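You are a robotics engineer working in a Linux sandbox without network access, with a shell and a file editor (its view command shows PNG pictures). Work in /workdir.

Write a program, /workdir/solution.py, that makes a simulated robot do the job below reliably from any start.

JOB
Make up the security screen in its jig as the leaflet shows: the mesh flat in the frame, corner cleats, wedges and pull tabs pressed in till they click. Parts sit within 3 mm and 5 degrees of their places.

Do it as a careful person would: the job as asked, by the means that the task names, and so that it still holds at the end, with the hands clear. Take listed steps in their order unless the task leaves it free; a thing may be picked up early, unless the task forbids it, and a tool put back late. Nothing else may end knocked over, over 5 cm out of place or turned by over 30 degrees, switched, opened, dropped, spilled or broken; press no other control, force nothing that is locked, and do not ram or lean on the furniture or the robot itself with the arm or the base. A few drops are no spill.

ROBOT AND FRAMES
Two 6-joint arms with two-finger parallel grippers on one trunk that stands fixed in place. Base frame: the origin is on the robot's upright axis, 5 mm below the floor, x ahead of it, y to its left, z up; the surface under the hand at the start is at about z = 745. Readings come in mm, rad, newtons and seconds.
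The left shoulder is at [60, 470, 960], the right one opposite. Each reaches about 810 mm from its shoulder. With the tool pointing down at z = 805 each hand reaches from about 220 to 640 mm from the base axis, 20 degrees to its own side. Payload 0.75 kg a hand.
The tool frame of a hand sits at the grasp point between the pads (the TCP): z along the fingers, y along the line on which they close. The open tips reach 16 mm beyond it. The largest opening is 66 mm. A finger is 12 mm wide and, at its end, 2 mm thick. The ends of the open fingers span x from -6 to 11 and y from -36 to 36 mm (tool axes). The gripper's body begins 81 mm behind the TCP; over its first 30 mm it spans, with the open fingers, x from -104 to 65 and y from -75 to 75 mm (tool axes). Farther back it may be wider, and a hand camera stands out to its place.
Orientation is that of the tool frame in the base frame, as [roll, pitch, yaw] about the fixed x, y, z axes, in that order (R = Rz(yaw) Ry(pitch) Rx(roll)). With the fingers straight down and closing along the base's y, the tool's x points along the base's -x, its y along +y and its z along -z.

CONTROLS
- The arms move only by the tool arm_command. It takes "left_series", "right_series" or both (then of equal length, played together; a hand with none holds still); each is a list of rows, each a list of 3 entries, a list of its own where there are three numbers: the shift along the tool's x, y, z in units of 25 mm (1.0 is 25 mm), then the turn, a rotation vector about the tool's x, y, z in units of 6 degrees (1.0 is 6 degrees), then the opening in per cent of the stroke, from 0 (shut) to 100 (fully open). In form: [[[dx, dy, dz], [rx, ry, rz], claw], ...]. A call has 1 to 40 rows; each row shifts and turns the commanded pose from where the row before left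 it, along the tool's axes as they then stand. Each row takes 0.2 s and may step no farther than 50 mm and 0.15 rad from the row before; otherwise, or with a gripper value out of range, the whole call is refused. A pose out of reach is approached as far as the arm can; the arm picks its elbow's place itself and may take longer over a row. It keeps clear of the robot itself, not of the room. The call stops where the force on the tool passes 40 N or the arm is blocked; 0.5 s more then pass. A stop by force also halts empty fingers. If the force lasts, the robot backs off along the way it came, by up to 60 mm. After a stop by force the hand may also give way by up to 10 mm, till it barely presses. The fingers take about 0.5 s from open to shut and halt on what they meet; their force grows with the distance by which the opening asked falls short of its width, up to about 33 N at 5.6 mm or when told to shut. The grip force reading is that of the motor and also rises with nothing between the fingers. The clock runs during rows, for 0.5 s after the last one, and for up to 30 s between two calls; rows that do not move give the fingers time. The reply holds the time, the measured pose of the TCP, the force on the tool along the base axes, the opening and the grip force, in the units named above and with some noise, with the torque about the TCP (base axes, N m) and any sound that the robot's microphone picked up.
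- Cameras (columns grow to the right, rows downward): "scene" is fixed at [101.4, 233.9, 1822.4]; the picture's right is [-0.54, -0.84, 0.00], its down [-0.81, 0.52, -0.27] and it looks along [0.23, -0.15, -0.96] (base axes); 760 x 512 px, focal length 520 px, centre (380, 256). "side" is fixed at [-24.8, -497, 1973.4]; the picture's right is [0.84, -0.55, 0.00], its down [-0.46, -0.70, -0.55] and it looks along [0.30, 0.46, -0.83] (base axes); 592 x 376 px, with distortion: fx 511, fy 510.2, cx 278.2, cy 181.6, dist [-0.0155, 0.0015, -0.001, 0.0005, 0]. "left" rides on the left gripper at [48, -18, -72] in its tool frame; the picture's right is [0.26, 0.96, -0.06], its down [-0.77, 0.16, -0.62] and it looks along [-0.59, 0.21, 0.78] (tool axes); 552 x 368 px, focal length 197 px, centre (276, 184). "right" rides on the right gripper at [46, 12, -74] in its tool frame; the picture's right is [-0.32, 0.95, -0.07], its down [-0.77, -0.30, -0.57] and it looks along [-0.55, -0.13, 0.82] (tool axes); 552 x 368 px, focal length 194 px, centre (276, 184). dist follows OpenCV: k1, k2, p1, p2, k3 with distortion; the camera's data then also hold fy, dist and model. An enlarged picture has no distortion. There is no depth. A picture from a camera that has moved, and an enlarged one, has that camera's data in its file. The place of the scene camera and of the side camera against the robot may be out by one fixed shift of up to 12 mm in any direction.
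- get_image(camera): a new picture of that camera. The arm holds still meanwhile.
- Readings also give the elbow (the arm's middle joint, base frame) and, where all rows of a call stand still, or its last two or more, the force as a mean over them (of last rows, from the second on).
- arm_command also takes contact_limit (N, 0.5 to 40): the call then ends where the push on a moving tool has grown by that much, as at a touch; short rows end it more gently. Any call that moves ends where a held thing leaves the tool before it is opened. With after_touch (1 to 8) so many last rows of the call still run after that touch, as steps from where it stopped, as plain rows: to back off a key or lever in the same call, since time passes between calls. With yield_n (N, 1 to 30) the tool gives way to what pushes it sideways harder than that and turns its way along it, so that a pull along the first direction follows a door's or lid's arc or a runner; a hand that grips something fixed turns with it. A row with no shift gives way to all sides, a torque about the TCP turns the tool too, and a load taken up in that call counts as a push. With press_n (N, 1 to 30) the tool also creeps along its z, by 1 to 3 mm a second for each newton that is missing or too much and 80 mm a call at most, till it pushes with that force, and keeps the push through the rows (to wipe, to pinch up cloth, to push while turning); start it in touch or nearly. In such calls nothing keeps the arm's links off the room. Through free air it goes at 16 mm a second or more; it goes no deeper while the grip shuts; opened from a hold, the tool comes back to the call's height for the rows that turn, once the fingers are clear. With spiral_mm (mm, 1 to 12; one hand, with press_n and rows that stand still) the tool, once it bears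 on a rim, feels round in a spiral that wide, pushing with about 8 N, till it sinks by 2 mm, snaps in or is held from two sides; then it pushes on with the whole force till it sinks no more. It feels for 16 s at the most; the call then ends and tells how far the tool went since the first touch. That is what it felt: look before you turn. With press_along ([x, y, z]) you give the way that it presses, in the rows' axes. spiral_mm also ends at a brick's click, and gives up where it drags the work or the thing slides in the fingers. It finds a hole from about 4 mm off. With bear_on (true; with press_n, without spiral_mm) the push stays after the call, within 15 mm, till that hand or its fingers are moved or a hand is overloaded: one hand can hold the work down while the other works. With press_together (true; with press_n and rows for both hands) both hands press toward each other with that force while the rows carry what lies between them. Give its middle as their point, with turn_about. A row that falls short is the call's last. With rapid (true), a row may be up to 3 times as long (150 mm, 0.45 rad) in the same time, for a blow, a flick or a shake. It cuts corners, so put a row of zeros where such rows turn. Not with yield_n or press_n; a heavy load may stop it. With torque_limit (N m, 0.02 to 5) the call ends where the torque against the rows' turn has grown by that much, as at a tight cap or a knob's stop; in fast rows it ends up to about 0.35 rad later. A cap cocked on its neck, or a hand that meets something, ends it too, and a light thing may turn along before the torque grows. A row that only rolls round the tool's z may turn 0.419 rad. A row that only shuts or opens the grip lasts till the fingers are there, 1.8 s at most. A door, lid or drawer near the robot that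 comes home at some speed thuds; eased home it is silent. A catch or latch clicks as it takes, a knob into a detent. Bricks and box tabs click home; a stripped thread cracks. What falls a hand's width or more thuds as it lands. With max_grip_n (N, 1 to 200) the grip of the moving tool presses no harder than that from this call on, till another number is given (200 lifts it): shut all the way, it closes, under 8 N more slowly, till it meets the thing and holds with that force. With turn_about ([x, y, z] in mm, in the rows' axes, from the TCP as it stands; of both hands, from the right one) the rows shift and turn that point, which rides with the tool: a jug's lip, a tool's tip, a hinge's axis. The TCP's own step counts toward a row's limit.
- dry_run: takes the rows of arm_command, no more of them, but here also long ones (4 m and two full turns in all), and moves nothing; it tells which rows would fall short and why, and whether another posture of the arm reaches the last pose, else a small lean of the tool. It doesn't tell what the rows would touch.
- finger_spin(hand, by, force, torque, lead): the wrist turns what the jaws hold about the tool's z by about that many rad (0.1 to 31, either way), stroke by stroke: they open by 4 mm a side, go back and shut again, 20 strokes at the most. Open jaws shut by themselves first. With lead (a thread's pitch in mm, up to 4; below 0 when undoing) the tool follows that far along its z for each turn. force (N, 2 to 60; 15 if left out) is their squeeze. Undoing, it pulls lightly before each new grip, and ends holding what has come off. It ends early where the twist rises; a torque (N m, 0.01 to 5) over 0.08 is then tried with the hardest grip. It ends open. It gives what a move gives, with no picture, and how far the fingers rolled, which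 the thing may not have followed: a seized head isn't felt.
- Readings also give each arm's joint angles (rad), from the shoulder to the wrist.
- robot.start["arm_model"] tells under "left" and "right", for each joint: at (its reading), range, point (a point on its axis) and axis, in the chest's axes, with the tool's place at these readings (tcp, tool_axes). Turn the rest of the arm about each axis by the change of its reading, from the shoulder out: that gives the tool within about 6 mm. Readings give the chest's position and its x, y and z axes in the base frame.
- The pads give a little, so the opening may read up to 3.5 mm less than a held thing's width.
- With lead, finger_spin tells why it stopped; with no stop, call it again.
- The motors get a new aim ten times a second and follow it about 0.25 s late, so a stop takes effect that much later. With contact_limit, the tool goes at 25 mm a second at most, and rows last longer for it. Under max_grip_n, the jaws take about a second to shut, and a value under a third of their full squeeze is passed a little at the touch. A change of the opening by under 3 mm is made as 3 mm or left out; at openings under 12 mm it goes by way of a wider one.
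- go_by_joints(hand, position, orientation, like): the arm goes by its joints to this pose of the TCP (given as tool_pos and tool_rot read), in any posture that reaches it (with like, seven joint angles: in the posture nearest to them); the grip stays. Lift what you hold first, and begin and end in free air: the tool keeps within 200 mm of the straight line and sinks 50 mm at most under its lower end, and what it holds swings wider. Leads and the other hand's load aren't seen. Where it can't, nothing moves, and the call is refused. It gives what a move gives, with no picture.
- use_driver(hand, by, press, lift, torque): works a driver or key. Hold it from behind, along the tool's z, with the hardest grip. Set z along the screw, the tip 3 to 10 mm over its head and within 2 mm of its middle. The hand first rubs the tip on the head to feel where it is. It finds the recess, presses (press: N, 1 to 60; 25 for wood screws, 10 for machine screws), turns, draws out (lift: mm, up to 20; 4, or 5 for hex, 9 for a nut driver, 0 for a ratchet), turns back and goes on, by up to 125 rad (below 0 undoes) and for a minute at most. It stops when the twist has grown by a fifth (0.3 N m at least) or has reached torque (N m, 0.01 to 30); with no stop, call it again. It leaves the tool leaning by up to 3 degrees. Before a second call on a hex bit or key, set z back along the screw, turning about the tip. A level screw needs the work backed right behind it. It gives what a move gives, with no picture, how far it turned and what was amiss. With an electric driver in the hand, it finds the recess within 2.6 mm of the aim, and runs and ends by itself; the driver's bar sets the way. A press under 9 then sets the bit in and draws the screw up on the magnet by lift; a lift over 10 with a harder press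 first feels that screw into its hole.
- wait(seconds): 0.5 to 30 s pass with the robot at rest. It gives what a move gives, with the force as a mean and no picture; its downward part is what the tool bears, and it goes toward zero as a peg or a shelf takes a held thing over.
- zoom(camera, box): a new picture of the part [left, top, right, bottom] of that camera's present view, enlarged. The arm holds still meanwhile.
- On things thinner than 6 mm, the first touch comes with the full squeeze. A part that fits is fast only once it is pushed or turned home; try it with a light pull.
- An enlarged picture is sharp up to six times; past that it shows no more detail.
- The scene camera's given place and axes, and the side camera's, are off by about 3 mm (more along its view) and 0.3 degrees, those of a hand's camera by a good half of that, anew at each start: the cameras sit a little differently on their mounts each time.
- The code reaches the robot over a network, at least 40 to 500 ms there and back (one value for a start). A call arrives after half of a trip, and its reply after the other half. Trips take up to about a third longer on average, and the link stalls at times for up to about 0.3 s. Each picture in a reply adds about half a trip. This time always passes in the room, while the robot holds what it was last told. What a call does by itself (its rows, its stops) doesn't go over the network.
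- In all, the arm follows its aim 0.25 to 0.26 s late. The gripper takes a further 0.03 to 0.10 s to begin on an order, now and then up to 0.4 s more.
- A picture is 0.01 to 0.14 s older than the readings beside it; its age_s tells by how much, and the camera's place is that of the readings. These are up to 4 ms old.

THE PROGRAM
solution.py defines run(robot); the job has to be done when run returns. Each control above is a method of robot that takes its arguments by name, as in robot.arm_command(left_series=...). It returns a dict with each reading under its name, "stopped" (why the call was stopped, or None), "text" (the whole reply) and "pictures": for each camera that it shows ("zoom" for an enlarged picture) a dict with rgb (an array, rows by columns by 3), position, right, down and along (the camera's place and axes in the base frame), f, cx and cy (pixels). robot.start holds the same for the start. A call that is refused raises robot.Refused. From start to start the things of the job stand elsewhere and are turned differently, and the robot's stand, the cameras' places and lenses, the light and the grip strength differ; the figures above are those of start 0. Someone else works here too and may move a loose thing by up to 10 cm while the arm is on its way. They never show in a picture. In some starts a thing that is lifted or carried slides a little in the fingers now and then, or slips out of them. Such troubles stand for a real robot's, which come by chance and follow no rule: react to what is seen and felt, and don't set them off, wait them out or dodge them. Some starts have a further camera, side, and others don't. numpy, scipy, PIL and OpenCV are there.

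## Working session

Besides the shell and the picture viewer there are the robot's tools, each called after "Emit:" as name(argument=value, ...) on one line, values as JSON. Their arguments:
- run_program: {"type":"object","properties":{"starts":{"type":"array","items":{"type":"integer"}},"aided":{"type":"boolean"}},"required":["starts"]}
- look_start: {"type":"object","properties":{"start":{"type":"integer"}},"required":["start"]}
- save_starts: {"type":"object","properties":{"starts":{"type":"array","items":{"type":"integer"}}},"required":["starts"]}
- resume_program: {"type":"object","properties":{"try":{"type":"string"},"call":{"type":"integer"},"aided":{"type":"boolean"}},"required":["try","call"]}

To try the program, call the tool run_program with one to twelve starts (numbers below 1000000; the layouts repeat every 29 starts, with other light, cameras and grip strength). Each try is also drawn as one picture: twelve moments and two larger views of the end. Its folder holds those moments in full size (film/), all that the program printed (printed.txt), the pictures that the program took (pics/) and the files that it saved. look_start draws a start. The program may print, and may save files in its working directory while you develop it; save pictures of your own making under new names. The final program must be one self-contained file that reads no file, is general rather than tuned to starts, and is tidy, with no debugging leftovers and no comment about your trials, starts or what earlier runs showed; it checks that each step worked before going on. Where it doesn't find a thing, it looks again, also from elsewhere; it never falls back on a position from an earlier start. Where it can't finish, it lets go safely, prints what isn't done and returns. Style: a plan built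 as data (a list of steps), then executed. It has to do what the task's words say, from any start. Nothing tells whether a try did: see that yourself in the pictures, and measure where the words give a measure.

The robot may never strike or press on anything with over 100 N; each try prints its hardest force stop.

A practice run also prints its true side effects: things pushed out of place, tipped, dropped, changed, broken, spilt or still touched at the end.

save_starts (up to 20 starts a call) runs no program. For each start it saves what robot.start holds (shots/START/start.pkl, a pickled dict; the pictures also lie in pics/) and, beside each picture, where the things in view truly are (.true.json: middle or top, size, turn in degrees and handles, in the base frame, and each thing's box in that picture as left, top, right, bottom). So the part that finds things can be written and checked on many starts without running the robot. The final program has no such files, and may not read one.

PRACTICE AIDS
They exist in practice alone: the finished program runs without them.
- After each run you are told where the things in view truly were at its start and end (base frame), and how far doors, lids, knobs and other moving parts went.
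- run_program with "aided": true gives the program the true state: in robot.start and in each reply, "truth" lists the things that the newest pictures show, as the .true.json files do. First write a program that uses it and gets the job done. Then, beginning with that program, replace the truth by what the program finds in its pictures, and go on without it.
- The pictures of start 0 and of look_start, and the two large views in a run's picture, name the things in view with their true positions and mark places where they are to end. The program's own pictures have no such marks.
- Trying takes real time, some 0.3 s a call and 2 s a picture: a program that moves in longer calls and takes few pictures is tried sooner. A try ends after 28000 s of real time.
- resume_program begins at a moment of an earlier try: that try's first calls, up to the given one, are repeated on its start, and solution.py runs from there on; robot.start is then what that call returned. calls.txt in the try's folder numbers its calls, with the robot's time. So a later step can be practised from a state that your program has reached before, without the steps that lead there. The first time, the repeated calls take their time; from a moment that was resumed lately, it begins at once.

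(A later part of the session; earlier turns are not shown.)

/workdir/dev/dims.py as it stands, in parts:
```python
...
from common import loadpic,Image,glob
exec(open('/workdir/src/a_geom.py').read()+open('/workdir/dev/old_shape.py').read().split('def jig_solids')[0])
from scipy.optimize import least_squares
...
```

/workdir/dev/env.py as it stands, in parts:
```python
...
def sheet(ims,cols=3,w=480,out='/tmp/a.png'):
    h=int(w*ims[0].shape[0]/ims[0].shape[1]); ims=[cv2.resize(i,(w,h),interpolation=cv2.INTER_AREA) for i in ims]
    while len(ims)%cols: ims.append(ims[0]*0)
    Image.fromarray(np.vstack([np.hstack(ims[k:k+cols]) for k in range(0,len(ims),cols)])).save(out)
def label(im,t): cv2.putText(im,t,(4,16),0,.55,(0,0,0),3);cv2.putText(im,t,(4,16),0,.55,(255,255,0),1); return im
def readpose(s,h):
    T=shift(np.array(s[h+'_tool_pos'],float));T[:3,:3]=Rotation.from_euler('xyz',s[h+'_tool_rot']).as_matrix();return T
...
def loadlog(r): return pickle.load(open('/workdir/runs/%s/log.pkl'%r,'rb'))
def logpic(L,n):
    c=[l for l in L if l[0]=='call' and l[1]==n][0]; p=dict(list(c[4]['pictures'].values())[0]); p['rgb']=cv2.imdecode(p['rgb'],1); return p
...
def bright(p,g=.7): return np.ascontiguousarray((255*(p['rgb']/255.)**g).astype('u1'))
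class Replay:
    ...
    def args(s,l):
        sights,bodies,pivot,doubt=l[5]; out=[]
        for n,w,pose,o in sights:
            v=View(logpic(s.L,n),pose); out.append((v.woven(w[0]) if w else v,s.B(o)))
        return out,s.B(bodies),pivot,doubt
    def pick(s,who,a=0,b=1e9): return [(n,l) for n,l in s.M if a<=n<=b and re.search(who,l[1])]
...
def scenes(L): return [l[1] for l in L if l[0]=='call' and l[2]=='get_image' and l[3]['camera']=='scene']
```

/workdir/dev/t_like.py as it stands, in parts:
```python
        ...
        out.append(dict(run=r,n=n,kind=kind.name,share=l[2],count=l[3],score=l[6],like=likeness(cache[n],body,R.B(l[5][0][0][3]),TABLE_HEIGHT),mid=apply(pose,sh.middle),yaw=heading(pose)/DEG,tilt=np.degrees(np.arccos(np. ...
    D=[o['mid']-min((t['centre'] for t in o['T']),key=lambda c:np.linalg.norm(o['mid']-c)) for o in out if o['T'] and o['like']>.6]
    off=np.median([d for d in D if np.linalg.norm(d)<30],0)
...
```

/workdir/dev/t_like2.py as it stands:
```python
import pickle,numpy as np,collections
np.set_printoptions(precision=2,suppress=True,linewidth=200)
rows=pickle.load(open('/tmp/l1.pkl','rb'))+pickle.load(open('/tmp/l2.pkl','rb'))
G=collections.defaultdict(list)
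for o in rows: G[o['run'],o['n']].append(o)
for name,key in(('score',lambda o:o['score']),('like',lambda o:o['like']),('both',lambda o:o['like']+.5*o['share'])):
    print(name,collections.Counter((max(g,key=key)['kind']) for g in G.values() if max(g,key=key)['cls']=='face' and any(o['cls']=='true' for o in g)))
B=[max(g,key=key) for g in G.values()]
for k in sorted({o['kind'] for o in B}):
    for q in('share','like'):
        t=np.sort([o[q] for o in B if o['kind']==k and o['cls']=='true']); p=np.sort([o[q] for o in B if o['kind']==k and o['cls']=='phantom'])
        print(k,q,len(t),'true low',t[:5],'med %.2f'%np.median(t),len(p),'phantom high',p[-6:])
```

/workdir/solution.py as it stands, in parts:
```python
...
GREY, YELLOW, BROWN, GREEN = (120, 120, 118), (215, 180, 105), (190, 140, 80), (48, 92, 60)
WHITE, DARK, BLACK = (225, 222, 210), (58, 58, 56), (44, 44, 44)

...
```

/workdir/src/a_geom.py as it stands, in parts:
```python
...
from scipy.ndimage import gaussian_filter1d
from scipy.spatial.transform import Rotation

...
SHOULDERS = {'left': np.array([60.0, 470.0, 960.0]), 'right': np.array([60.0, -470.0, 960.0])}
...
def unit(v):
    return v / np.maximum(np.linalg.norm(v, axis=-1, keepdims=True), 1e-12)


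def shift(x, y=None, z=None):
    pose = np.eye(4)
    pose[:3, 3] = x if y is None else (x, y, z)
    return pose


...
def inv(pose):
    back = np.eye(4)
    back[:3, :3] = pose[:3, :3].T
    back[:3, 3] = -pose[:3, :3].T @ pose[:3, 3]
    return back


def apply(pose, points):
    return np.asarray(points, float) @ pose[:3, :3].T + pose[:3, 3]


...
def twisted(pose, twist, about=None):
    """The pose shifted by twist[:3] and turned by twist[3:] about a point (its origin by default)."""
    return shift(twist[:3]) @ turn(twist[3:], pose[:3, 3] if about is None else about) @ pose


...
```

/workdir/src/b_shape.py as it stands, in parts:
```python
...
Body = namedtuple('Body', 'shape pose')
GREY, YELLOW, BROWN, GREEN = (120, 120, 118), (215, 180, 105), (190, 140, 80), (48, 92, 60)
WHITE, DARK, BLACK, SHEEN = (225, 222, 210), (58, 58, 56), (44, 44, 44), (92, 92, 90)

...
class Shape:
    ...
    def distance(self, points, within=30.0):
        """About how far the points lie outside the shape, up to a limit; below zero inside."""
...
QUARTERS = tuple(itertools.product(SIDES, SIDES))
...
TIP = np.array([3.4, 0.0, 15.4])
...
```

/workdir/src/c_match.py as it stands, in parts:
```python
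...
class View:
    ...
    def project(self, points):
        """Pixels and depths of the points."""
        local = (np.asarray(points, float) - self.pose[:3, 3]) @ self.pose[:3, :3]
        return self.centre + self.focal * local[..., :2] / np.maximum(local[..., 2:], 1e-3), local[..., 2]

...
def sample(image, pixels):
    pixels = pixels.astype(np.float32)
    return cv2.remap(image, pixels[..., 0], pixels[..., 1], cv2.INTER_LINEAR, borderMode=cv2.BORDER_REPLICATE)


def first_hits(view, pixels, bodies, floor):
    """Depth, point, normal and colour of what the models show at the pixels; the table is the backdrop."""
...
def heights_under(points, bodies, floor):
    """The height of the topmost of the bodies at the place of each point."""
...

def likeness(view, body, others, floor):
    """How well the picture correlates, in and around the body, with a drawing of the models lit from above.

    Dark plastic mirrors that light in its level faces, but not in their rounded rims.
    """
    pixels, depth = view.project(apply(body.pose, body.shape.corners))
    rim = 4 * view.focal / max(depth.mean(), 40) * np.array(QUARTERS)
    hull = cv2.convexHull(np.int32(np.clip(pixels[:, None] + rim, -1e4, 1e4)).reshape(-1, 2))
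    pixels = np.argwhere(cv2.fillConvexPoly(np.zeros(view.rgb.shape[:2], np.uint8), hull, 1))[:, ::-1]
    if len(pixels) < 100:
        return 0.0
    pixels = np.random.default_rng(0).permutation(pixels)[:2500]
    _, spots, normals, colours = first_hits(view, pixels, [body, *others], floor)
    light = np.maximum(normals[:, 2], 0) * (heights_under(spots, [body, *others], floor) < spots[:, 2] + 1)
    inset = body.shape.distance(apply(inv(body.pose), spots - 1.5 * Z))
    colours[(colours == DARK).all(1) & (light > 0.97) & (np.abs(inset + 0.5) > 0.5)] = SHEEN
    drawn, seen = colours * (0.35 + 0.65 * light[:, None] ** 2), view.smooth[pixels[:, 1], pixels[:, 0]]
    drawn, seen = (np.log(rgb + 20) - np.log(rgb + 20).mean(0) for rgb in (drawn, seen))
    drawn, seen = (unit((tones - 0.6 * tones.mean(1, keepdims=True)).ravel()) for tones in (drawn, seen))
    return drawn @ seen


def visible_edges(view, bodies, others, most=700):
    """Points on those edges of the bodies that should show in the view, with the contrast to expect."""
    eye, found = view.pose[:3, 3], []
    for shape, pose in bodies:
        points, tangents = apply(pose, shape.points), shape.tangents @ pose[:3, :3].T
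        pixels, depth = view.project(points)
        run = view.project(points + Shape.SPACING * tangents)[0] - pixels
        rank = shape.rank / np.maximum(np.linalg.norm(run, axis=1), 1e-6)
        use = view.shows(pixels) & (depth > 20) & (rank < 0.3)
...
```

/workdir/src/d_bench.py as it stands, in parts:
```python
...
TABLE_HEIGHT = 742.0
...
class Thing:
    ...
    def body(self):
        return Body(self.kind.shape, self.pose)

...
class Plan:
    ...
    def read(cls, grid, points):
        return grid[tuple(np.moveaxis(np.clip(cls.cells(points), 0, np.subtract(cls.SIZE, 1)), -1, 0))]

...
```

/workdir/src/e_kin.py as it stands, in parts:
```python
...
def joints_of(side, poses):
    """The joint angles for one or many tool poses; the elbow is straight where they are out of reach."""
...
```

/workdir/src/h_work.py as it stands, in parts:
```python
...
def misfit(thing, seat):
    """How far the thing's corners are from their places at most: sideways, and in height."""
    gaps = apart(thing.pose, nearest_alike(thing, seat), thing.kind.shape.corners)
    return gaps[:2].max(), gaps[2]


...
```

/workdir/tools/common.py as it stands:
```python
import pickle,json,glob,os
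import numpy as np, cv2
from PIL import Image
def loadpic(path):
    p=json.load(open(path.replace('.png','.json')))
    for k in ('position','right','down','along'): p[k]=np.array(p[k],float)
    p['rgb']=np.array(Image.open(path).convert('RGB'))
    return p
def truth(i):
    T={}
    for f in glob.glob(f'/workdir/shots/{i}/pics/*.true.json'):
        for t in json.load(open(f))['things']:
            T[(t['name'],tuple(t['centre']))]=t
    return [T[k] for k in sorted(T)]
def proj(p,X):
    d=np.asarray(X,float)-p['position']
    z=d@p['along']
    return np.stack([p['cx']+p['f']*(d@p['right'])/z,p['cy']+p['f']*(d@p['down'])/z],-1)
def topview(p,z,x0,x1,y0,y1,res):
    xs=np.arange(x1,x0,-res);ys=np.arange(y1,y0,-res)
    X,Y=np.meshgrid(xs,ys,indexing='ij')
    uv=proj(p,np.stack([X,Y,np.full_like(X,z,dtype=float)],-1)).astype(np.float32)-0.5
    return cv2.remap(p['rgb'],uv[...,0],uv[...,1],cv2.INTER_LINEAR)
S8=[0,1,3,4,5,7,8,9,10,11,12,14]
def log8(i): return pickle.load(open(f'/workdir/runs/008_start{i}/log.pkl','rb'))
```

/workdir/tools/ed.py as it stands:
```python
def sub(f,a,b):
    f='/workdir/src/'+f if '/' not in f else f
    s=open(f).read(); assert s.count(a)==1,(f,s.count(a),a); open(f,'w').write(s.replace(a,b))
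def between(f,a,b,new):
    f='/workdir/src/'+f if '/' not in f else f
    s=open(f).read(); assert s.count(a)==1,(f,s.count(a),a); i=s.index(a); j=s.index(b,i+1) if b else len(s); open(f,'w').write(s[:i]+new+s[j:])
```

View /workdir/start0/pics/000_scene.png

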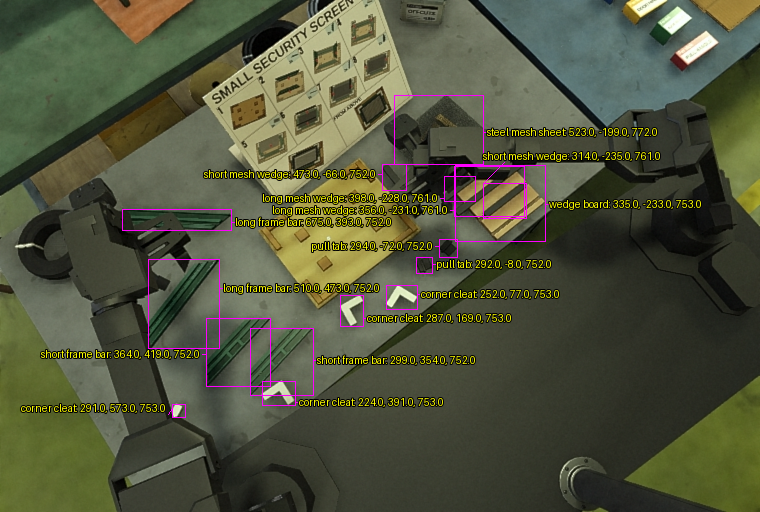

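```bash
cd /workdir && cat > /tmp/q.py <<'E'
exec(open('/workdir/dev/env.py').read())
print(sorted(map(int,os.listdir('shots'))))
for i in sorted(map(int,os.listdir('shots'))):
    T=truth(i) if i not in S8 else pickle.load(open('/workdir/dev/truth%d.pkl'%i,'rb'))
    print(i,[(t['name'][:5],[int(c) for c in t['centre']],t['tilt']) for t in T if ('mesh wedge' in t['name'] and (t['tilt']>3 or t['centre'][2]<757)) or (('cleat' in t['name'] or 'bar' in t['name']) and t['tilt']>3)])
L=loadlog('019_start8')
seen=0
for l in L:
    if l[0]=='call' and isinstance(l[4],dict):
        for t in l[4].get('truth',[]):
            if 'mesh wedge' in t['name'] and t['tilt']>30 and not seen: print(l[1],t); seen=1
E
python3 /tmp/q.py; cat dev/x5.py
```

```text
[0, 1, 2, 3, 4, 5, 6, 7, 8, 9, 10, 11, 12, 13, 14]
0 [('short', [473, -66, 752], 0)]
1 [('short', [353, -105, 748], 0)]
2 [('long ', [413, -282, 749], 0), ('long ', [454, -268, 749], 0), ('short', [331, -309, 749], 0), ('short', [372, -296, 749], 0)]
3 [('short', [267, -140, 756], 0)]
4 [('long ', [410, -295, 753], 0), ('long ', [448, -315, 753], 0), ('short', [328, -285, 753], 0), ('short', [464, -153, 744], 0)]
5 [('long ', [367, -442, 755], 0), ('long ', [407, -451, 755], 0), ('short', [298, -298, 746], 0), ('short', [408, -305, 746], 0)]
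6 []
7 [('short', [311, -357, 748], 0), ('short', [353, -191, 748], 0)]
8 [('long ', [481, -282, 753], 0), ('long ', [525, -280, 753], 0), ('short', [334, -238, 744], 0), ('short', [380, -40, 744], 90)]
9 [('long ', [450, -239, 754], 0), ('long ', [657, -118, 744], 0), ('short', [315, -251, 754], 0), ('short', [360, -247, 754], 0)]
10 [('short', [441, -286, 751], 0), ('short', [723, -388, 751], 0)]
11 [('long ', [421, -258, 752], 0), ('long ', [464, -252, 752], 0), ('short', [284, -188, 743], 0), ('short', [379, -264, 752], 0)]
12 [('long ', [452, -293, 752], 0), ('long ', [611, -143, 742], 49), ('short', [331, -346, 752], 0), ('short', [343, -263, 752], 0)]
13 [('short', [293, -328, 751], 0), ('short', [354, -170, 751], 0)]
14 [('long ', [320, -416, 752], 0), ('long ', [463, -263, 742], 0), ('short', [279, -394, 752], 0), ('short', [298, -210, 742], 0)]
1 {'name': 'short mesh wedge', 'centre': [380.0, -40.0, 744.0], 'size': [120.0, 17.0, 16.0], 'yaw': -42.0, 'tilt': 90, 'foot_top_z': [736.0, 753.0]}
PLAN[:]=[s for s in PLAN if s.title in('left short bar','near long bar','left pull tab','left short wedge','near left cleat')]
def true_of(name,p):
    for l in LOG[::-1]:
        if l[0]=='call' and isinstance(l[4],dict):
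            T=[t for t in l[4].get('truth',[]) if name.split()[-1] in t['name'] and 'board' not in t['name'] and np.linalg.norm(np.array(t['centre'])-p)<35]
            if T: return '%s t%d'%(T[0]['centre'],T[0]['tilt'])
_seat=Fitter.seat
def seat(self,move):
    _,arm,thing,grip,goal,_=move
    if 'bar' in thing.kind.name: return _seat(self,move)
    self.pick(move)
    for k in range(8):
        a=(k//2*100+35)*DEG; o=3.0*np.array([np.cos(a),np.sin(a),0])
        if 'wedge' in thing.kind.name: o=np.array([0,2.8*np.sign(o[1]),0])
        mv=move._replace(goal=goal@shift(o)); self.bring(mv,self.step.height); c=arm.clicks; self.lower(mv)
        rel=lambda:apply(inv(goal),arm.tip)-apply(inv(arm.load_in_tool),TIP)
        before=rel(); tb=true_of(thing.kind.name,goal[:3,3]+10*Z); n=arm.robot.n; txt=''
        if k%2:
            r=arm.robot.arm_command(**{arm.side+'_series':[[[0,0,0],[0,0,0],0]]*2},press_n=6,spiral_mm=8,press_along=(-arm.aim[2,:3]).tolist())
            arm.note(r); arm.lose_aim(); txt=[t for t in r['text'].split('\n') if not t.startswith(('left_','right_','chest','time','stops so far','left joints allow','right joints allow'))]
        else:
            start=arm.pose; arm.press(LIGHT_PUSH)
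            for j in range(7):
                if rel()[2]<4.5: break
                arm.drag(shift(2.8*turn(j*60*DEG*Z)[:3,0])@start,5.0); txt+=str(rel())
        note('EXP',thing.kind.name,'AB'[k%2],o,'before',before,tb,'after',rel(),true_of(thing.kind.name,goal[:3,3]+10*Z),arm.robot.n-n,txt)
        if arm.clicks>c or k==7: break
        arm.glide(20*Z)
    self.release(arm); thing.clicked=True
Fitter.seat=seat
```

```bash
cd /workdir && cat > /tmp/q.py <<'E'
exec(open('/workdir/dev/env.py').read())
np.set_printoptions(precision=1)
for r in sorted(glob.glob('runs/019_*')):
    L=loadlog(r[5:]); last={}; out=[]
    for l in L:
        if l[0]!='call' or l[2] not in('arm_command','go_by_joints') or not isinstance(l[4],dict): continue
        if l[2]=='arm_command':
            h='left' if 'left_series' in l[3] else 'right'
            if 'sink' in l[5] and 'glide' in l[5] and 'pick' in l[5] and h in last:
                a,b=last[h],readpose(l[4],h); ja,jb=joints_of(h,a),joints_of(h,b)
                want=joints_of(h,shift((b[2,3]-a[2,3])*Z)@a)
                rad=unit((a[:3,3]-SHOULDERS[h])*(1,1,0)); d=apply(b,TIP)-apply(a,TIP)
                out.append(np.r_[(jb-want)*1000,d@rad,d@np.cross(Z,rad),d[2]])
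        for h in SHOULDERS: last[h]=readpose(l[4],h)
    o=np.array(out); print(r[9:],len(o),'mean',o.mean(0),'sd',o.std(0))
E
python3 /tmp/q.py
```

```text
start0 14 mean [  0.8   0.2  -0.2   1.6   3.4  -0.5  -0.6   0.3 -14.6] sd [0.9 1.3 2.  3.3 4.9 3.1 1.  0.3 2.4]
start1 20 mean [  0.1   0.3  -0.6   0.    4.4  -0.7  -0.8  -0.1 -17.7] sd [0.4 1.9 3.  2.  6.5 3.8 1.1 0.3 1.8]
start10 11 mean [  0.6   0.9  -1.4  -0.6   3.6   0.7  -0.2   0.  -15.3] sd [0.8 2.  4.2 2.7 3.3 3.4 1.3 0.6 2.2]
start12 17 mean [  0.4  -0.4   1.3   0.7   2.8   0.7  -0.9   0.3 -17.2] sd [1.  2.3 4.3 3.5 4.8 3.5 1.1 0.5 3.1]
start13 13 mean [  0.4  -0.1   0.5   1.1   0.2   0.    0.1   0.2 -15.1] sd [0.9 3.2 6.1 2.3 4.1 2.6 1.  0.4 2.1]
start2 8 mean [  0.2  -1.3   2.1   4.8   1.7  -5.   -1.1   0.2 -16.8] sd [ 1.   1.2  1.9  9.1  4.  11.3  1.3  0.4  2.1]
start3 15 mean [  0.2  -0.2  -0.1   1.9   1.6  -1.9  -0.3   0.4 -14.9] sd [1.2 1.6 2.6 3.3 4.9 4.8 0.9 0.6 2. ]
start5 21 mean [  0.2   0.1  -0.2   0.    1.8  -1.   -0.3   0.1 -14.5] sd [0.7 2.9 6.2 4.2 6.4 3.8 1.1 0.4 2.8]
start6 10 mean [  1.3  -0.7   1.3  -2.7   2.7   3.   -0.7   0.7 -15.9] sd [1.1 2.2 2.8 6.3 5.  3.9 1.3 0.5 4.7]
start8 32 mean [  0.8   0.6  -0.4  -1.6   2.2   0.2  -0.3   0.3 -15.3] sd [1.4 2.3 4.7 4.9 5.5 5.3 1.3 0.7 3.5]
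```

```bash
cd /workdir && cat > /tmp/q.py <<'E'
exec(open('/workdir/dev/env.py').read())
ims=[]
for r,k in (('019_start13',-1),('019_start6',3),('019_start5',-3),('018_start11',0)):
    L=loadlog(r); n=scenes(L)[k]; ims.append(label(bright(logpic(L,n)),'%s %d'%(r,n)))
sheet(ims,2,760)
E
python3 /tmp/q.py
```

```text
(no output)
```

View /tmp/a.png

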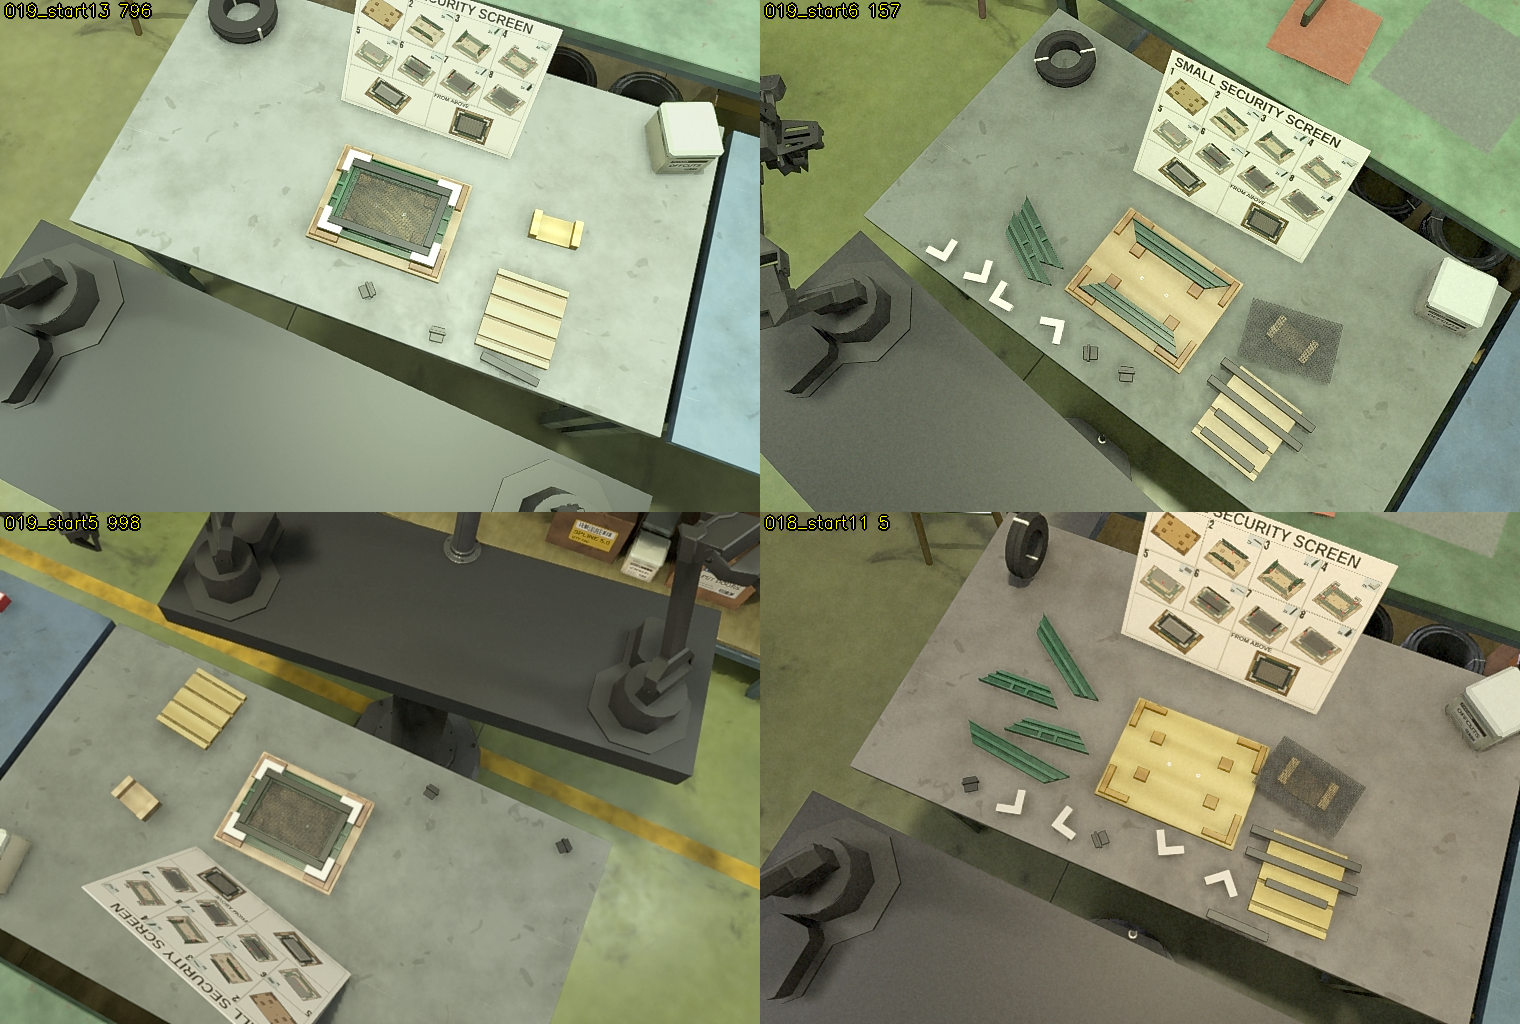

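```bash
cd /workdir && ls /tmp/l1.pkl /tmp/l2.pkl; cat > /tmp/q.py <<'E'
exec(open('/workdir/dev/env.py').read())
import collections
rows=pickle.load(open('/tmp/l1.pkl','rb'))+pickle.load(open('/tmp/l2.pkl','rb'))
G=collections.defaultdict(list)
for o in rows:
    if 'wedge' in o['kind']: G[o['run'],o['n']].append(o)
for k,g in G.items():
    if any(o['cls']!='phantom' for o in g):
        t=min(g[0]['T'],key=lambda t:np.linalg.norm(g[0]['mid']-t['centre']))
        if len(g)>1: print(k,g[0]['kind'][0],t['tilt'],' '.join('%d:%.2f/%.2f'%(o['tilt'],o['share'],o['like']) for o in g))
E
python3 /tmp/q.py | cut -c1-170 | head -50
```

```text
/tmp/l1.pkl
/tmp/l2.pkl
('019_start0', 16) s 0 0:0.54/0.84 49:0.37/0.66 48:0.38/0.53 89:0.44/0.78
('019_start0', 20) s 0 0:0.53/0.84 49:0.36/0.66 49:0.38/0.30 89:0.44/0.81
('019_start1', 16) s 0 0:0.61/0.78 48:0.60/0.62 49:0.74/0.51 89:0.48/0.57 90:0.69/0.58 179:0.40/0.47
('019_start3', 14) l 0 5:0.91/0.79 7:0.90/0.80 31:0.87/0.65 52:0.63/0.65 99:0.72/0.80 171:0.66/0.71
('019_start3', 16) s 0 0:0.75/0.80 49:0.49/0.63 49:0.44/0.61 89:0.52/0.69 90:0.45/0.65 179:0.51/0.53
('019_start5', 39) s 0 0:0.58/0.84 49:0.45/0.58 48:0.36/0.43 89:0.39/0.82 90:0.31/0.37 179:0.30/0.38
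('019_start5', 40) s 0 0:0.83/0.68 48:0.65/0.84 48:0.38/0.85 88:0.53/0.73 90:0.35/0.64 179:0.64/0.63
('018_start4', 16) s 0 0:0.56/0.81 48:0.45/0.61 49:0.51/0.49 89:0.39/0.61 91:0.55/0.63 179:0.36/0.49
('019_start8', 29) s 0 0:0.53/0.73 48:0.47/0.45 49:0.51/0.32 90:0.57/0.48 179:0.32/0.24
('019_start8', 30) s 90 0:0.81/0.55 48:0.51/0.45 49:0.52/0.47 90:0.77/0.68 90:0.80/0.72 179:0.59/0.27
('019_start8', 785) s 90 0:0.56/0.58 49:0.67/0.59 49:0.52/0.54 89:0.63/0.77 90:0.67/0.64 179:0.42/0.32
('019_start8', 843) s 49 0:0.53/0.23 49:0.49/0.84 49:0.71/0.89 89:0.42/0.61 90:0.48/0.59 179:0.41/0.56
('019_start8', 992) s 49 0:0.71/0.51 49:0.88/0.89 48:0.54/0.87 90:0.53/0.56 89:0.52/0.65 179:0.50/0.64
('019_start8', 1019) s 90 0:0.55/0.65 48:0.56/0.54 90:0.56/0.80 179:0.38/0.20
('019_start8', 1092) s 90 0:0.56/0.66 48:0.51/0.48 90:0.53/0.52
('019_start8', 1417) s 90 0:0.60/0.66 48:0.62/0.57 48:0.65/0.51 90:0.54/0.46 90:0.72/0.79 179:0.51/0.17
('019_start8', 1430) s 90 0:0.60/0.68 48:0.63/0.55 48:0.65/0.52 90:0.35/-0.10 90:0.72/0.79 179:0.51/0.16
('019_start12', 14) l 49 0:0.56/0.51 49:0.81/0.87 48:0.53/0.88 90:0.50/0.52 89:0.48/0.58 179:0.39/0.59
('019_start12', 492) l 90 0:0.67/0.54 49:0.54/0.68 49:0.71/0.66 89:0.69/0.74 89:0.78/0.66 179:0.45/0.45
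('019_start12', 536) l 49 0:0.55/0.56 48:0.49/0.84 48:0.76/0.88 90:0.44/0.45 90:0.47/0.54 179:0.37/0.58
('019_start12', 563) l 90 0:0.61/0.42 49:0.53/0.64 49:0.76/0.64 90:0.77/0.71 90:0.82/0.64 179:0.47/0.35
('019_start13', 16) s 0 0:0.53/0.83 48:0.50/0.40 49:0.46/0.34 90:0.44/0.48 179:0.32/0.22
('019_start13', 28) s 0 0:0.53/0.82 48:0.51/0.39 48:0.42/0.18 90:0.31/-0.17 90:0.44/0.48 179:0.31/0.20
('019_start13', 123) s 0 0:0.72/0.32 48:0.58/0.56 48:0.67/0.51 89:0.48/0.49 89:0.67/0.73 179:0.59/0.66
('019_start13', 809) s 0 0:0.54/0.78 48:0.44/0.36 49:0.43/0.44 90:0.45/0.55 179:0.34/0.23
('018_start9', 27) l 0 0:0.57/0.89 48:0.39/0.47 48:0.49/0.62 89:0.31/0.05 89:0.42/0.83 179:0.41/0.53
('018_start14', 14) l 0 0:0.62/0.84 49:0.70/0.47 48:0.46/0.60 89:0.44/0.61 90:0.36/0.26 179:0.41/0.51
('018_start14', 16) s 0 0:0.63/0.72 48:0.53/0.60 49:0.69/0.44 90:0.49/0.50 89:0.66/0.57 179:0.38/0.37
('020_start13', 16) s 0 0:0.53/0.83 48:0.50/0.39 49:0.46/0.34 89:0.30/0.20 90:0.44/0.48 179:0.33/0.22
('020_start13', 28) s 0 0:0.53/0.84 48:0.51/0.40 48:0.43/0.19 90:0.31/-0.17 90:0.44/0.48 179:0.32/0.20
('020_start13', 93) s 0 0:0.75/0.32 48:0.59/0.55 48:0.68/0.51 89:0.47/0.51 89:0.69/0.73 179:0.59/0.64
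```

```bash
cd /workdir && cat > /tmp/q.py <<'E'
exec(open('/workdir/dev/env.py').read())
ims=[]
for r,N in (('019_start8',(29,30,843,1092)),('019_start13',(16,123)),('019_start5',(40,)),('019_start1',(16,)),('019_start12',(563,))):
    L=loadlog(r)
    for n in N: ims.append(label(bright(logpic(L,n))[56:456,130:630].copy(),'%s %d'%(r,n)))
sheet(ims,3,500)
E
python3 /tmp/q.py
```

```text
(no output)
```

View /tmp/a.png

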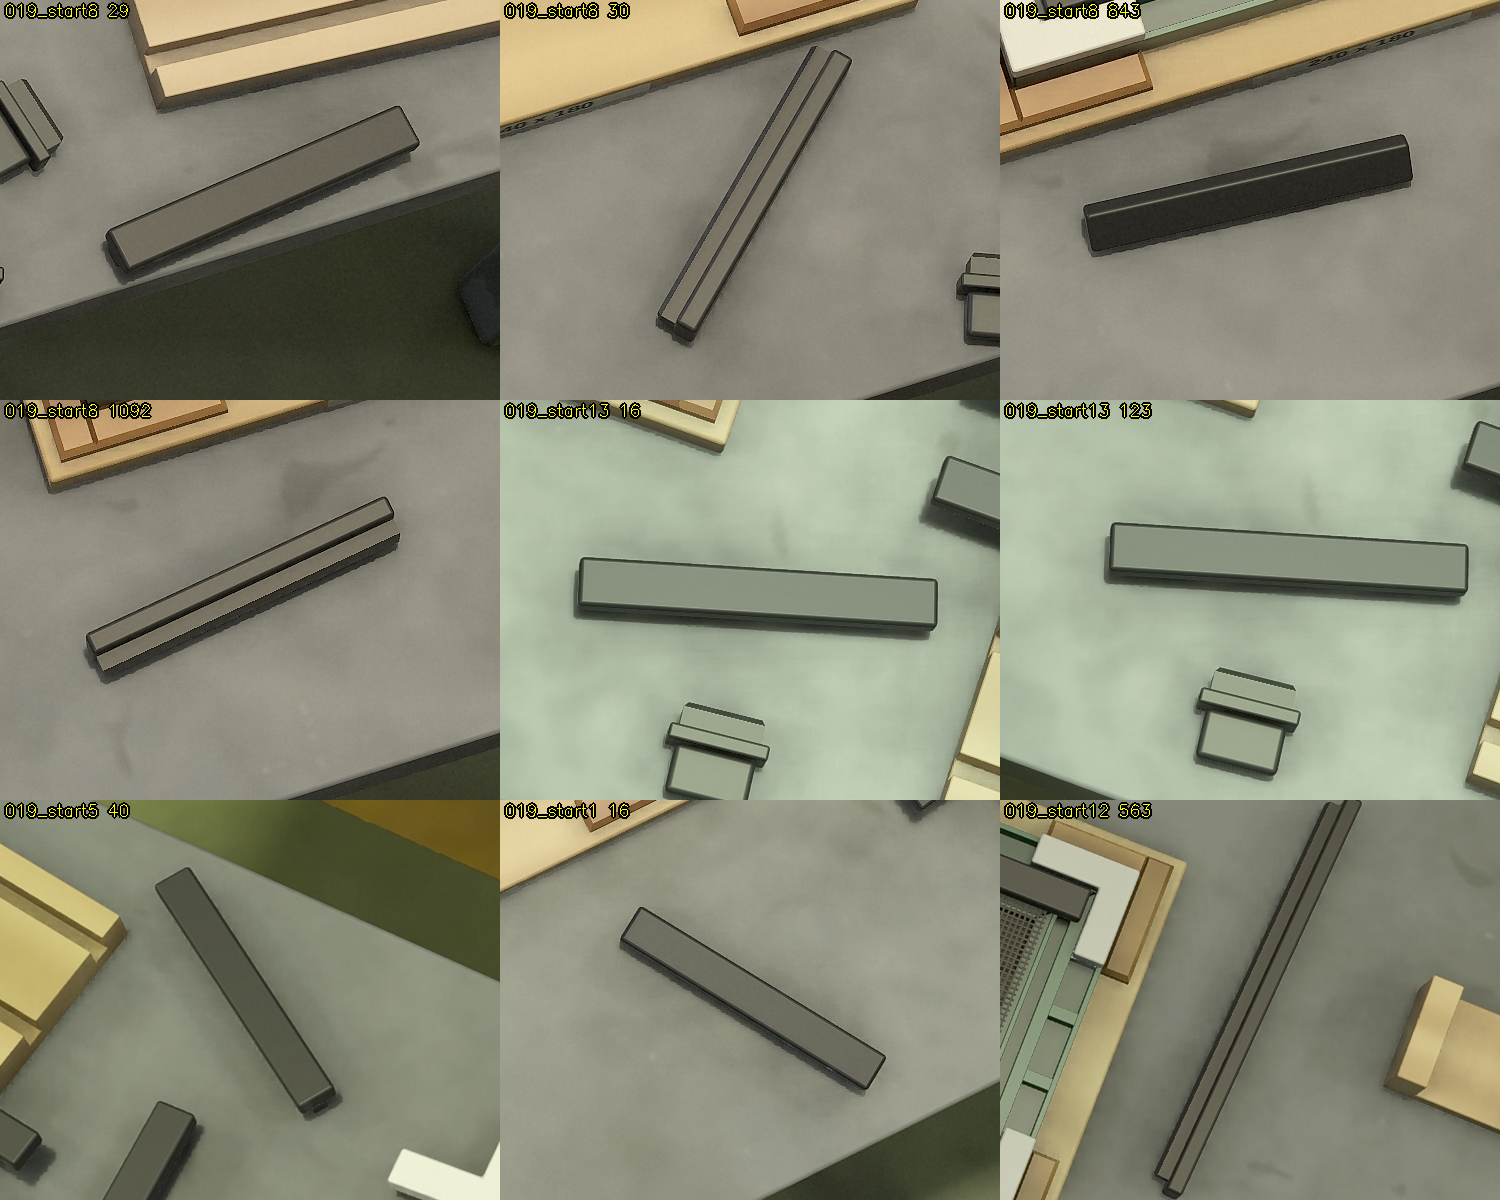

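```bash
cd /workdir && cat > /tmp/e.py <<'E'
exec(open('/workdir/tools/ed.py').read())
between('c_match.py','def likeness(','def visible_edges(','''def drawings(view, pixels, bodies, floor):
    """The log colours of the models, lit from above.  Dark plastic mirrors that light more or less where it is level."""
    _, spots, normals, colours = first_hits(view, pixels, bodies, floor)
    light = np.maximum(normals[:, 2], 0) * (heights_under(spots, bodies, floor) < spots[:, 2] + 1)
    dark, level = (colours == DARK).all(1), light > 0.97
    for shape, pose in bodies:
        level[dark] &= np.abs(shape.distance(apply(inv(pose), spots[dark] - 1.5 * Z)) + 0.6) > 0.6
    colours *= 0.4 + 0.6 * light[:, None] ** 2
    return np.log([np.where(dark[:, None], 22 + sheen * level[:, None], colours) + 20 for sheen in (25, 50, 85)])


def likeness(view, body, others, floor):
    """How much of the difference between the picture and a drawing of the others goes when the body is drawn in."""
    pixels, depth = view.project(apply(body.pose, body.shape.corners))
    millimetre = view.focal / max(depth.mean(), 40)
    rim = np.clip(pixels[:, None] + 6 * millimetre * np.array(QUARTERS), -1e4, 1e4)
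    area = cv2.fillConvexPoly(np.zeros(view.rgb.shape[:2], np.uint8), cv2.convexHull(np.int32(rim).reshape(-1, 2)), 1)
    pixels = np.random.default_rng(0).permutation(np.argwhere(area)[:, ::-1])[:2000]
    if len(pixels) < 100:
        return 0.0
    shifts = 0.4 * millimetre * (np.argwhere(np.ones((13, 13))) - 6)
    seen = sample(np.log(view.smooth + 20), pixels + shifts[:, None])

    def features(tones):
        """Only contrasts count, and those of hue more than those of brightness."""
        tones = (tones - tones.mean(1, keepdims=True)) @ (np.eye(3) - 0.2)
        return tones.reshape(len(tones), -1)

    seen = features(seen)
    misfits = [cdist(features(drawings(view, pixels, bodies, floor)), seen, 'sqeuclidean').min()
               for bodies in ([body, *others], others)]
    return 1 - misfits[0] / misfits[1]


''')
sub('a_geom.py','from scipy.spatial.transform','from scipy.spatial.distance import cdist\nfrom scipy.spatial.transform')
sub('b_shape.py','WHITE, DARK, BLACK, SHEEN = (225, 222, 210), (58, 58, 56), (44, 44, 44), (92, 92, 90)','WHITE, DARK, BLACK = (225, 222, 210), (58, 58, 56), (44, 44, 44)')
sub('/workdir/dev/t_like.py',"o['like']>.6","o['like']>.5")
E
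python3 /tmp/e.py; (python3 dev/t_like.py /tmp/l1.pkl 019_start{0,1,3,5,6} 018_start{4,7,11} & python3 dev/t_like.py /tmp/l2.pkl 019_start{2,8,12,13} 018_start{9,14} 020_start13; wait); python3 dev/t_like2.py
cat > /tmp/q.py <<'E'
exec(open('/workdir/dev/env.py').read())
import collections
rows=pickle.load(open('/tmp/l1.pkl','rb'))+pickle.load(open('/tmp/l2.pkl','rb'))
G=collections.defaultdict(list)
for o in rows:
    if 'wedge' in o['kind']: G[o['run'],o['n']].append(o)
for k,g in G.items():
    if any(o['cls']!='phantom' for o in g):
        t=min(g[0]['T'],key=lambda t:np.linalg.norm(g[0]['mid']-t['centre']))
        if len(g)>1: print(k[0][1:3]+k[0][8:],k[1],g[0]['kind'][0],t['tilt'],' '.join('%d:%d/%d'%(o['tilt'],100*o['share'],100*o['like']) for o in sorted(g,key=lambda o:-o['like'])[:3]))
E
python3 /tmp/q.py
```

```text
score Counter({'short wedge': 4})
like Counter({'short wedge': 6, 'long wedge': 4})
both Counter({'short wedge': 6, 'long wedge': 1})
cleat share 54 true low [0.77 0.79 0.79 0.79 0.8 ] med 0.84 0 phantom high []
cleat like 54 true low [0.64 0.66 0.68 0.72 0.72] med 0.84 0 phantom high []
long bar share 29 true low [0.67 0.67 0.72 0.74 0.75] med 0.86 0 phantom high []
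long bar like 29 true low [-0.14  0.26  0.49  0.52  0.65] med 0.81 0 phantom high []
long wedge share 30 true low [0.57 0.62 0.69 0.7  0.7 ] med 0.78 149 phantom high [0.66 0.67 0.67 0.67 0.71 0.74]
long wedge like 30 true low [-0.08  0.09  0.46  0.47  0.58] med 0.75 149 phantom high [0.83 0.83 0.83 0.84 0.84 0.85]
short bar share 51 true low [0.32 0.33 0.33 0.35 0.35] med 0.58 51 phantom high [0.52 0.53 0.53 0.58 0.58 0.61]
short bar like 51 true low [-0.19 -0.08 -0.03  0.21  0.22] med 0.48 51 phantom high [0.56 0.61 0.61 0.61 0.62 0.64]
short wedge share 31 true low [0.53 0.53 0.53 0.53 0.53] med 0.72 89 phantom high [0.7  0.75 0.79 0.79 0.79 0.8 ]
short wedge like 31 true low [0.31 0.41 0.42 0.42 0.51] med 0.71 89 phantom high [0.68 0.69 0.71 0.74 0.74 0.75]
tab share 30 true low [0.35 0.46 0.65 0.67 0.67] med 0.72 132 phantom high [0.52 0.53 0.54 0.54 0.55 0.57]
tab like 30 true low [-0.37 -0.24  0.03  0.29  0.3 ] med 0.61 132 phantom high [0.33 0.34 0.35 0.4  0.52 0.66]
19t0 16 s 0 0:53/84 89:43/77 49:36/66
19t0 20 s 0 0:53/84 89:44/81 49:36/66
19t1 16 s 0 0:61/77 48:60/61 90:69/58
19t2 14 l 0 0:73/83 0:73/45
19t2 15 l 0 0:71/81 0:71/55
19t2 16 s 0 0:78/76 0:78/38
19t2 17 s 0 0:78/61 0:78/35
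19t3 14 l 0 99:72/79 7:90/79 5:90/78
19t3 16 s 0 0:75/79 89:51/69 90:44/65
19t5 39 s 0 0:58/84 89:38/82 49:44/58
19t5 40 s 0 48:37/84 48:64/84 88:52/73
18t4 16 s 0 0:56/80 91:54/63 89:38/61
19t8 29 s 0 0:53/42 90:57/-29 179:32/-70
19t8 30 s 90 90:80/-23 0:81/-23 90:77/-46
19t8 785 s 90 0:56/34 89:63/31 90:66/20
19t8 843 s 49 49:70/83 49:49/83 89:41/82
19t8 992 s 49 48:53/83 49:88/82 89:51/81
19t8 1019 s 90 0:54/42 90:56/39 179:37/-29
19t8 1092 s 90 0:55/36 90:53/34 48:51/-52
19t8 1417 s 90 90:72/50 0:60/47 90:54/-15
19t8 1430 s 90 90:72/55 0:60/47 179:51/-34
19t12 14 l 49 0:56/74 179:38/72 48:52/67
19t12 492 l 90 89:68/8 0:67/6 89:78/-12
19t12 536 l 49 0:54/82 179:36/73 48:49/72
19t12 563 l 90 0:61/-6 90:77/-7 90:82/-26
19t13 16 s 0 0:53/71 90:44/36 179:32/-25
19t13 28 s 0 0:53/70 90:44/28 179:31/-19
19t13 123 s 0 179:58/-150 0:71/-161 89:67/-190
19t13 809 s 0 0:53/61 90:45/10 179:33/-40
18t9 27 l 0 0:56/79 89:42/51 89:30/33
18t14 14 l 0 0:62/74 89:44/33 179:40/7
18t14 16 s 0 0:63/59 179:38/-25 89:66/-25
20t13 16 s 0 0:53/71 90:44/36 89:30/-18
20t13 28 s 0 0:53/70 90:44/28 179:31/-20
20t13 93 s 0 179:59/-135 0:74/-161 89:68/-212Traceback (most recent call last):
  File "/workdir/dev/t_like.py", line 5, in <module>
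    R=Replay(r); f=state_at(r,9999,R.L); K=f.bench.kinds; TR={l[1]:l[4].get('truth',[]) for l in R.L if l[0]=='call' and l[2]=='zoom' and isinstance(l[4],dict)}
                   ~~~~~~~~^^^^^^^^^^^^
  File "<string>", line 81, in state_at
  File "<string>", line 2, in load_state
TypeError: a bytes-like object is required, not 'NoneType'
```

```bash
cd /workdir && cat > dev/t_draw.py <<'E'
exec(open('/workdir/dev/env.py').read())
ims=[]
for a in sys.argv[1:]:
    r,n,k=a.split(':'); R=Replay(r.replace('s','_start')); n,l=R.pick('examine',int(n),int(n))[int(k)]
    (s,),(b,),pivot,_=R.args(l); v,o=s; b=Body(b.shape,twisted(np.eye(4),l[4],pivot)@b.pose)
    c=v.project(apply(b.pose,b.shape.middle+(b.shape.high-b.shape.middle)*(.7,0,0)))[0].astype(int); px=np.argwhere(np.ones((120,160)))[:,::-1]+c-(80,60)
    d=np.exp(drawings(v,px,[b,*o],TABLE_HEIGHT)[2])-20
    for im in (sample(v.rgb,px[None])[0],d): ims.append(label(cv2.resize(bright({'rgb':im.reshape(120,160,3).clip(0,255)}),None,fx=2,fy=2),a))
sheet(ims,4,320)
E
python3 dev/t_draw.py 019s8:29:0 019s8:30:3 019s8:30:4 019s8:843:2 019s13:123:0 019s12:563:4
```

```text
(no output)
```

View /tmp/a.png

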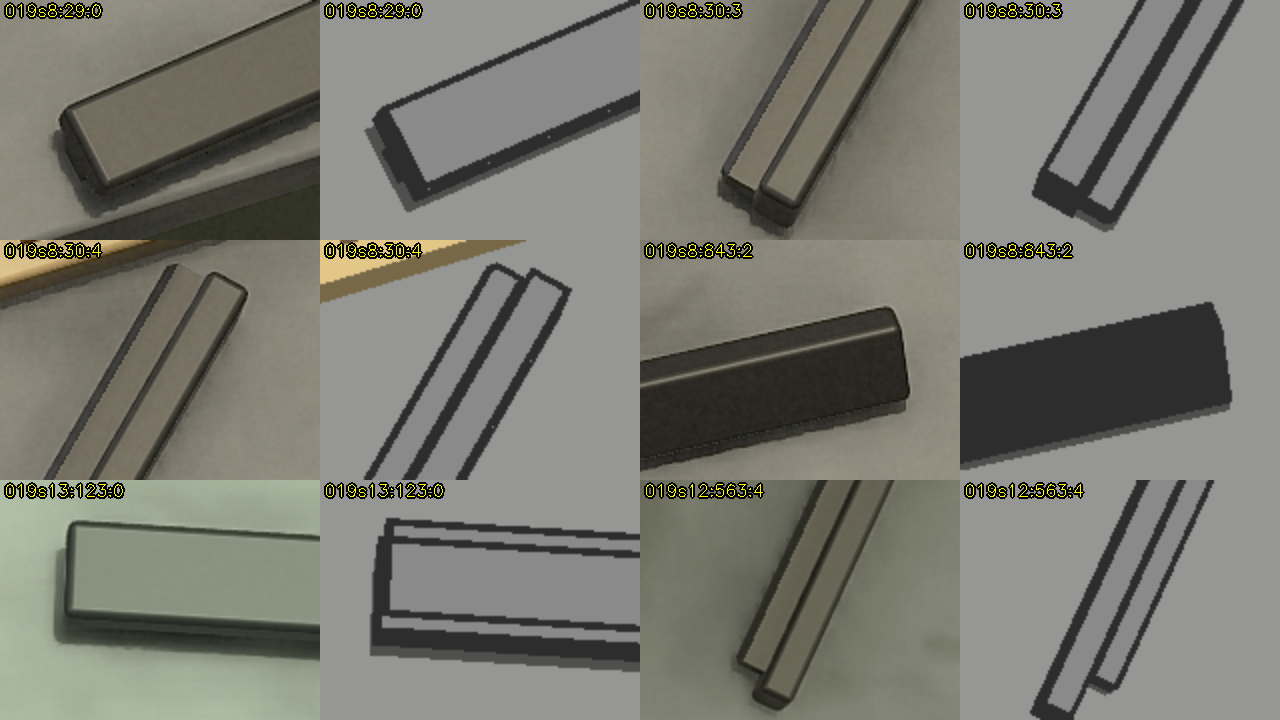

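```bash
cd /workdir && cat > /tmp/e.py <<'E'
exec(open('/workdir/tools/ed.py').read())
sub('c_match.py',"+ 0.6) > 0.6","+ 0.5) > 0.51")
sub('c_match.py',"22 + sheen * level[:, None], colours) + 20 for sheen in (25, 50, 85)","26 + sheen * level[:, None], colours) + 20 for sheen in (22, 45, 75)")
between('c_match.py',"    seen = features(seen)\n","def visible_edges(",'''    def misfit(bodies):
        drawn = features(drawings(view, pixels, bodies, floor))
        return min(cdist(gain * drawn, seen, 'sqeuclidean').min() for gain in (0.55, 0.75, 1.0))

    seen = features(seen)
    return 1 - misfit([body, *others]) / misfit(others)


''')
E
python3 /tmp/e.py; (python3 dev/t_like.py /tmp/l1.pkl 019_start{0,1,3,5,6} 018_start4 & python3 dev/t_like.py /tmp/l2.pkl 019_start{2,8,12,13} 018_start{9,14} 020_start13; wait); python3 dev/t_like2.py; python3 /tmp/q.py
```

```text
score Counter({'short wedge': 4})
like Counter({'short wedge': 2})
both Counter({'short wedge': 2})
cleat share 54 true low [0.77 0.79 0.79 0.79 0.8 ] med 0.84 0 phantom high []
cleat like 54 true low [0.61 0.66 0.68 0.7  0.7 ] med 0.76 0 phantom high []
long bar share 29 true low [0.67 0.67 0.72 0.74 0.75] med 0.86 0 phantom high []
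long bar like 29 true low [0.49 0.54 0.55 0.57 0.58] med 0.76 0 phantom high []
long wedge share 31 true low [0.57 0.62 0.69 0.7  0.7 ] med 0.78 149 phantom high [0.67 0.67 0.68 0.71 0.74 0.75]
long wedge like 31 true low [-0.01  0.52  0.52  0.54  0.57] med 0.66 149 phantom high [0.75 0.76 0.76 0.76 0.77 0.77]
short bar share 51 true low [0.32 0.33 0.33 0.35 0.35] med 0.58 51 phantom high [0.52 0.53 0.53 0.58 0.58 0.61]
short bar like 51 true low [-0.4  -0.34 -0.04 -0.03 -0.02] med 0.17 51 phantom high [0.31 0.33 0.35 0.35 0.42 0.44]
short wedge share 35 true low [0.53 0.53 0.53 0.53 0.53] med 0.72 89 phantom high [0.7  0.71 0.71 0.71 0.71 0.75]
short wedge like 35 true low [0.44 0.49 0.51 0.52 0.55] med 0.67 89 phantom high [0.61 0.61 0.63 0.64 0.65 0.67]
tab share 30 true low [0.35 0.46 0.65 0.67 0.67] med 0.72 132 phantom high [0.49 0.51 0.54 0.54 0.55 0.57]
tab like 30 true low [0.05 0.25 0.27 0.37 0.37] med 0.57 132 phantom high [0.31 0.31 0.32 0.33 0.34 0.34]
19t0 16 s 0 0:53/71 89:43/58 48:38/31
19t0 20 s 0 0:53/68 89:44/58 49:36/26
19t1 16 s 0 0:61/68 90:69/45 89:48/38
19t3 14 l 0 7:90/62 5:90/61 99:72/54
19t3 16 s 0 0:75/64 179:51/47 89:51/40
19t5 39 s 0 0:58/77 89:38/65 48:36/50
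19t5 40 s 0 0:82/82 179:64/76 90:34/75
18t4 16 s 0 0:56/74 89:38/47 91:54/46
19t8 29 s 0 0:53/55 90:57/29 179:32/12
19t8 30 s 90 90:80/55 90:77/44 0:81/25
19t8 785 s 90 89:63/58 90:66/47 0:56/47
19t8 843 s 49 49:49/87 49:70/86 89:41/83
19t8 992 s 49 48:53/85 49:88/85 89:51/82
19t8 1019 s 90 90:56/59 0:54/50 48:55/27
19t8 1092 s 90 90:53/48 0:55/43 48:51/31
19t8 1417 s 90 90:72/65 0:60/51 48:62/33
19t8 1430 s 90 90:72/67 0:60/52 48:62/33
19t12 14 l 49 48:52/86 49:80/83 179:38/78
19t12 492 l 90 89:68/61 0:67/50 89:78/48
19t12 536 l 49 48:75/88 48:49/87 0:54/84
19t12 563 l 90 90:77/64 90:82/51 0:61/49
19t13 16 s 0 0:53/76 90:44/54 179:32/23
19t13 28 s 0 0:53/75 90:44/49 179:31/27
19t13 123 s 0 179:58/-101 0:71/-111 89:67/-113
19t13 809 s 0 0:53/64 90:45/39 179:33/19
18t9 27 l 0 0:56/80 89:42/60 48:48/50
18t14 14 l 0 0:62/77 89:44/61 48:46/48
18t14 16 s 0 0:63/63 90:48/37 48:52/37
20t13 16 s 0 0:53/76 90:44/53 89:30/28
20t13 28 s 0 0:53/75 90:44/49 179:31/27
20t13 93 s 0 179:59/-85 0:74/-108 89:68/-118
```

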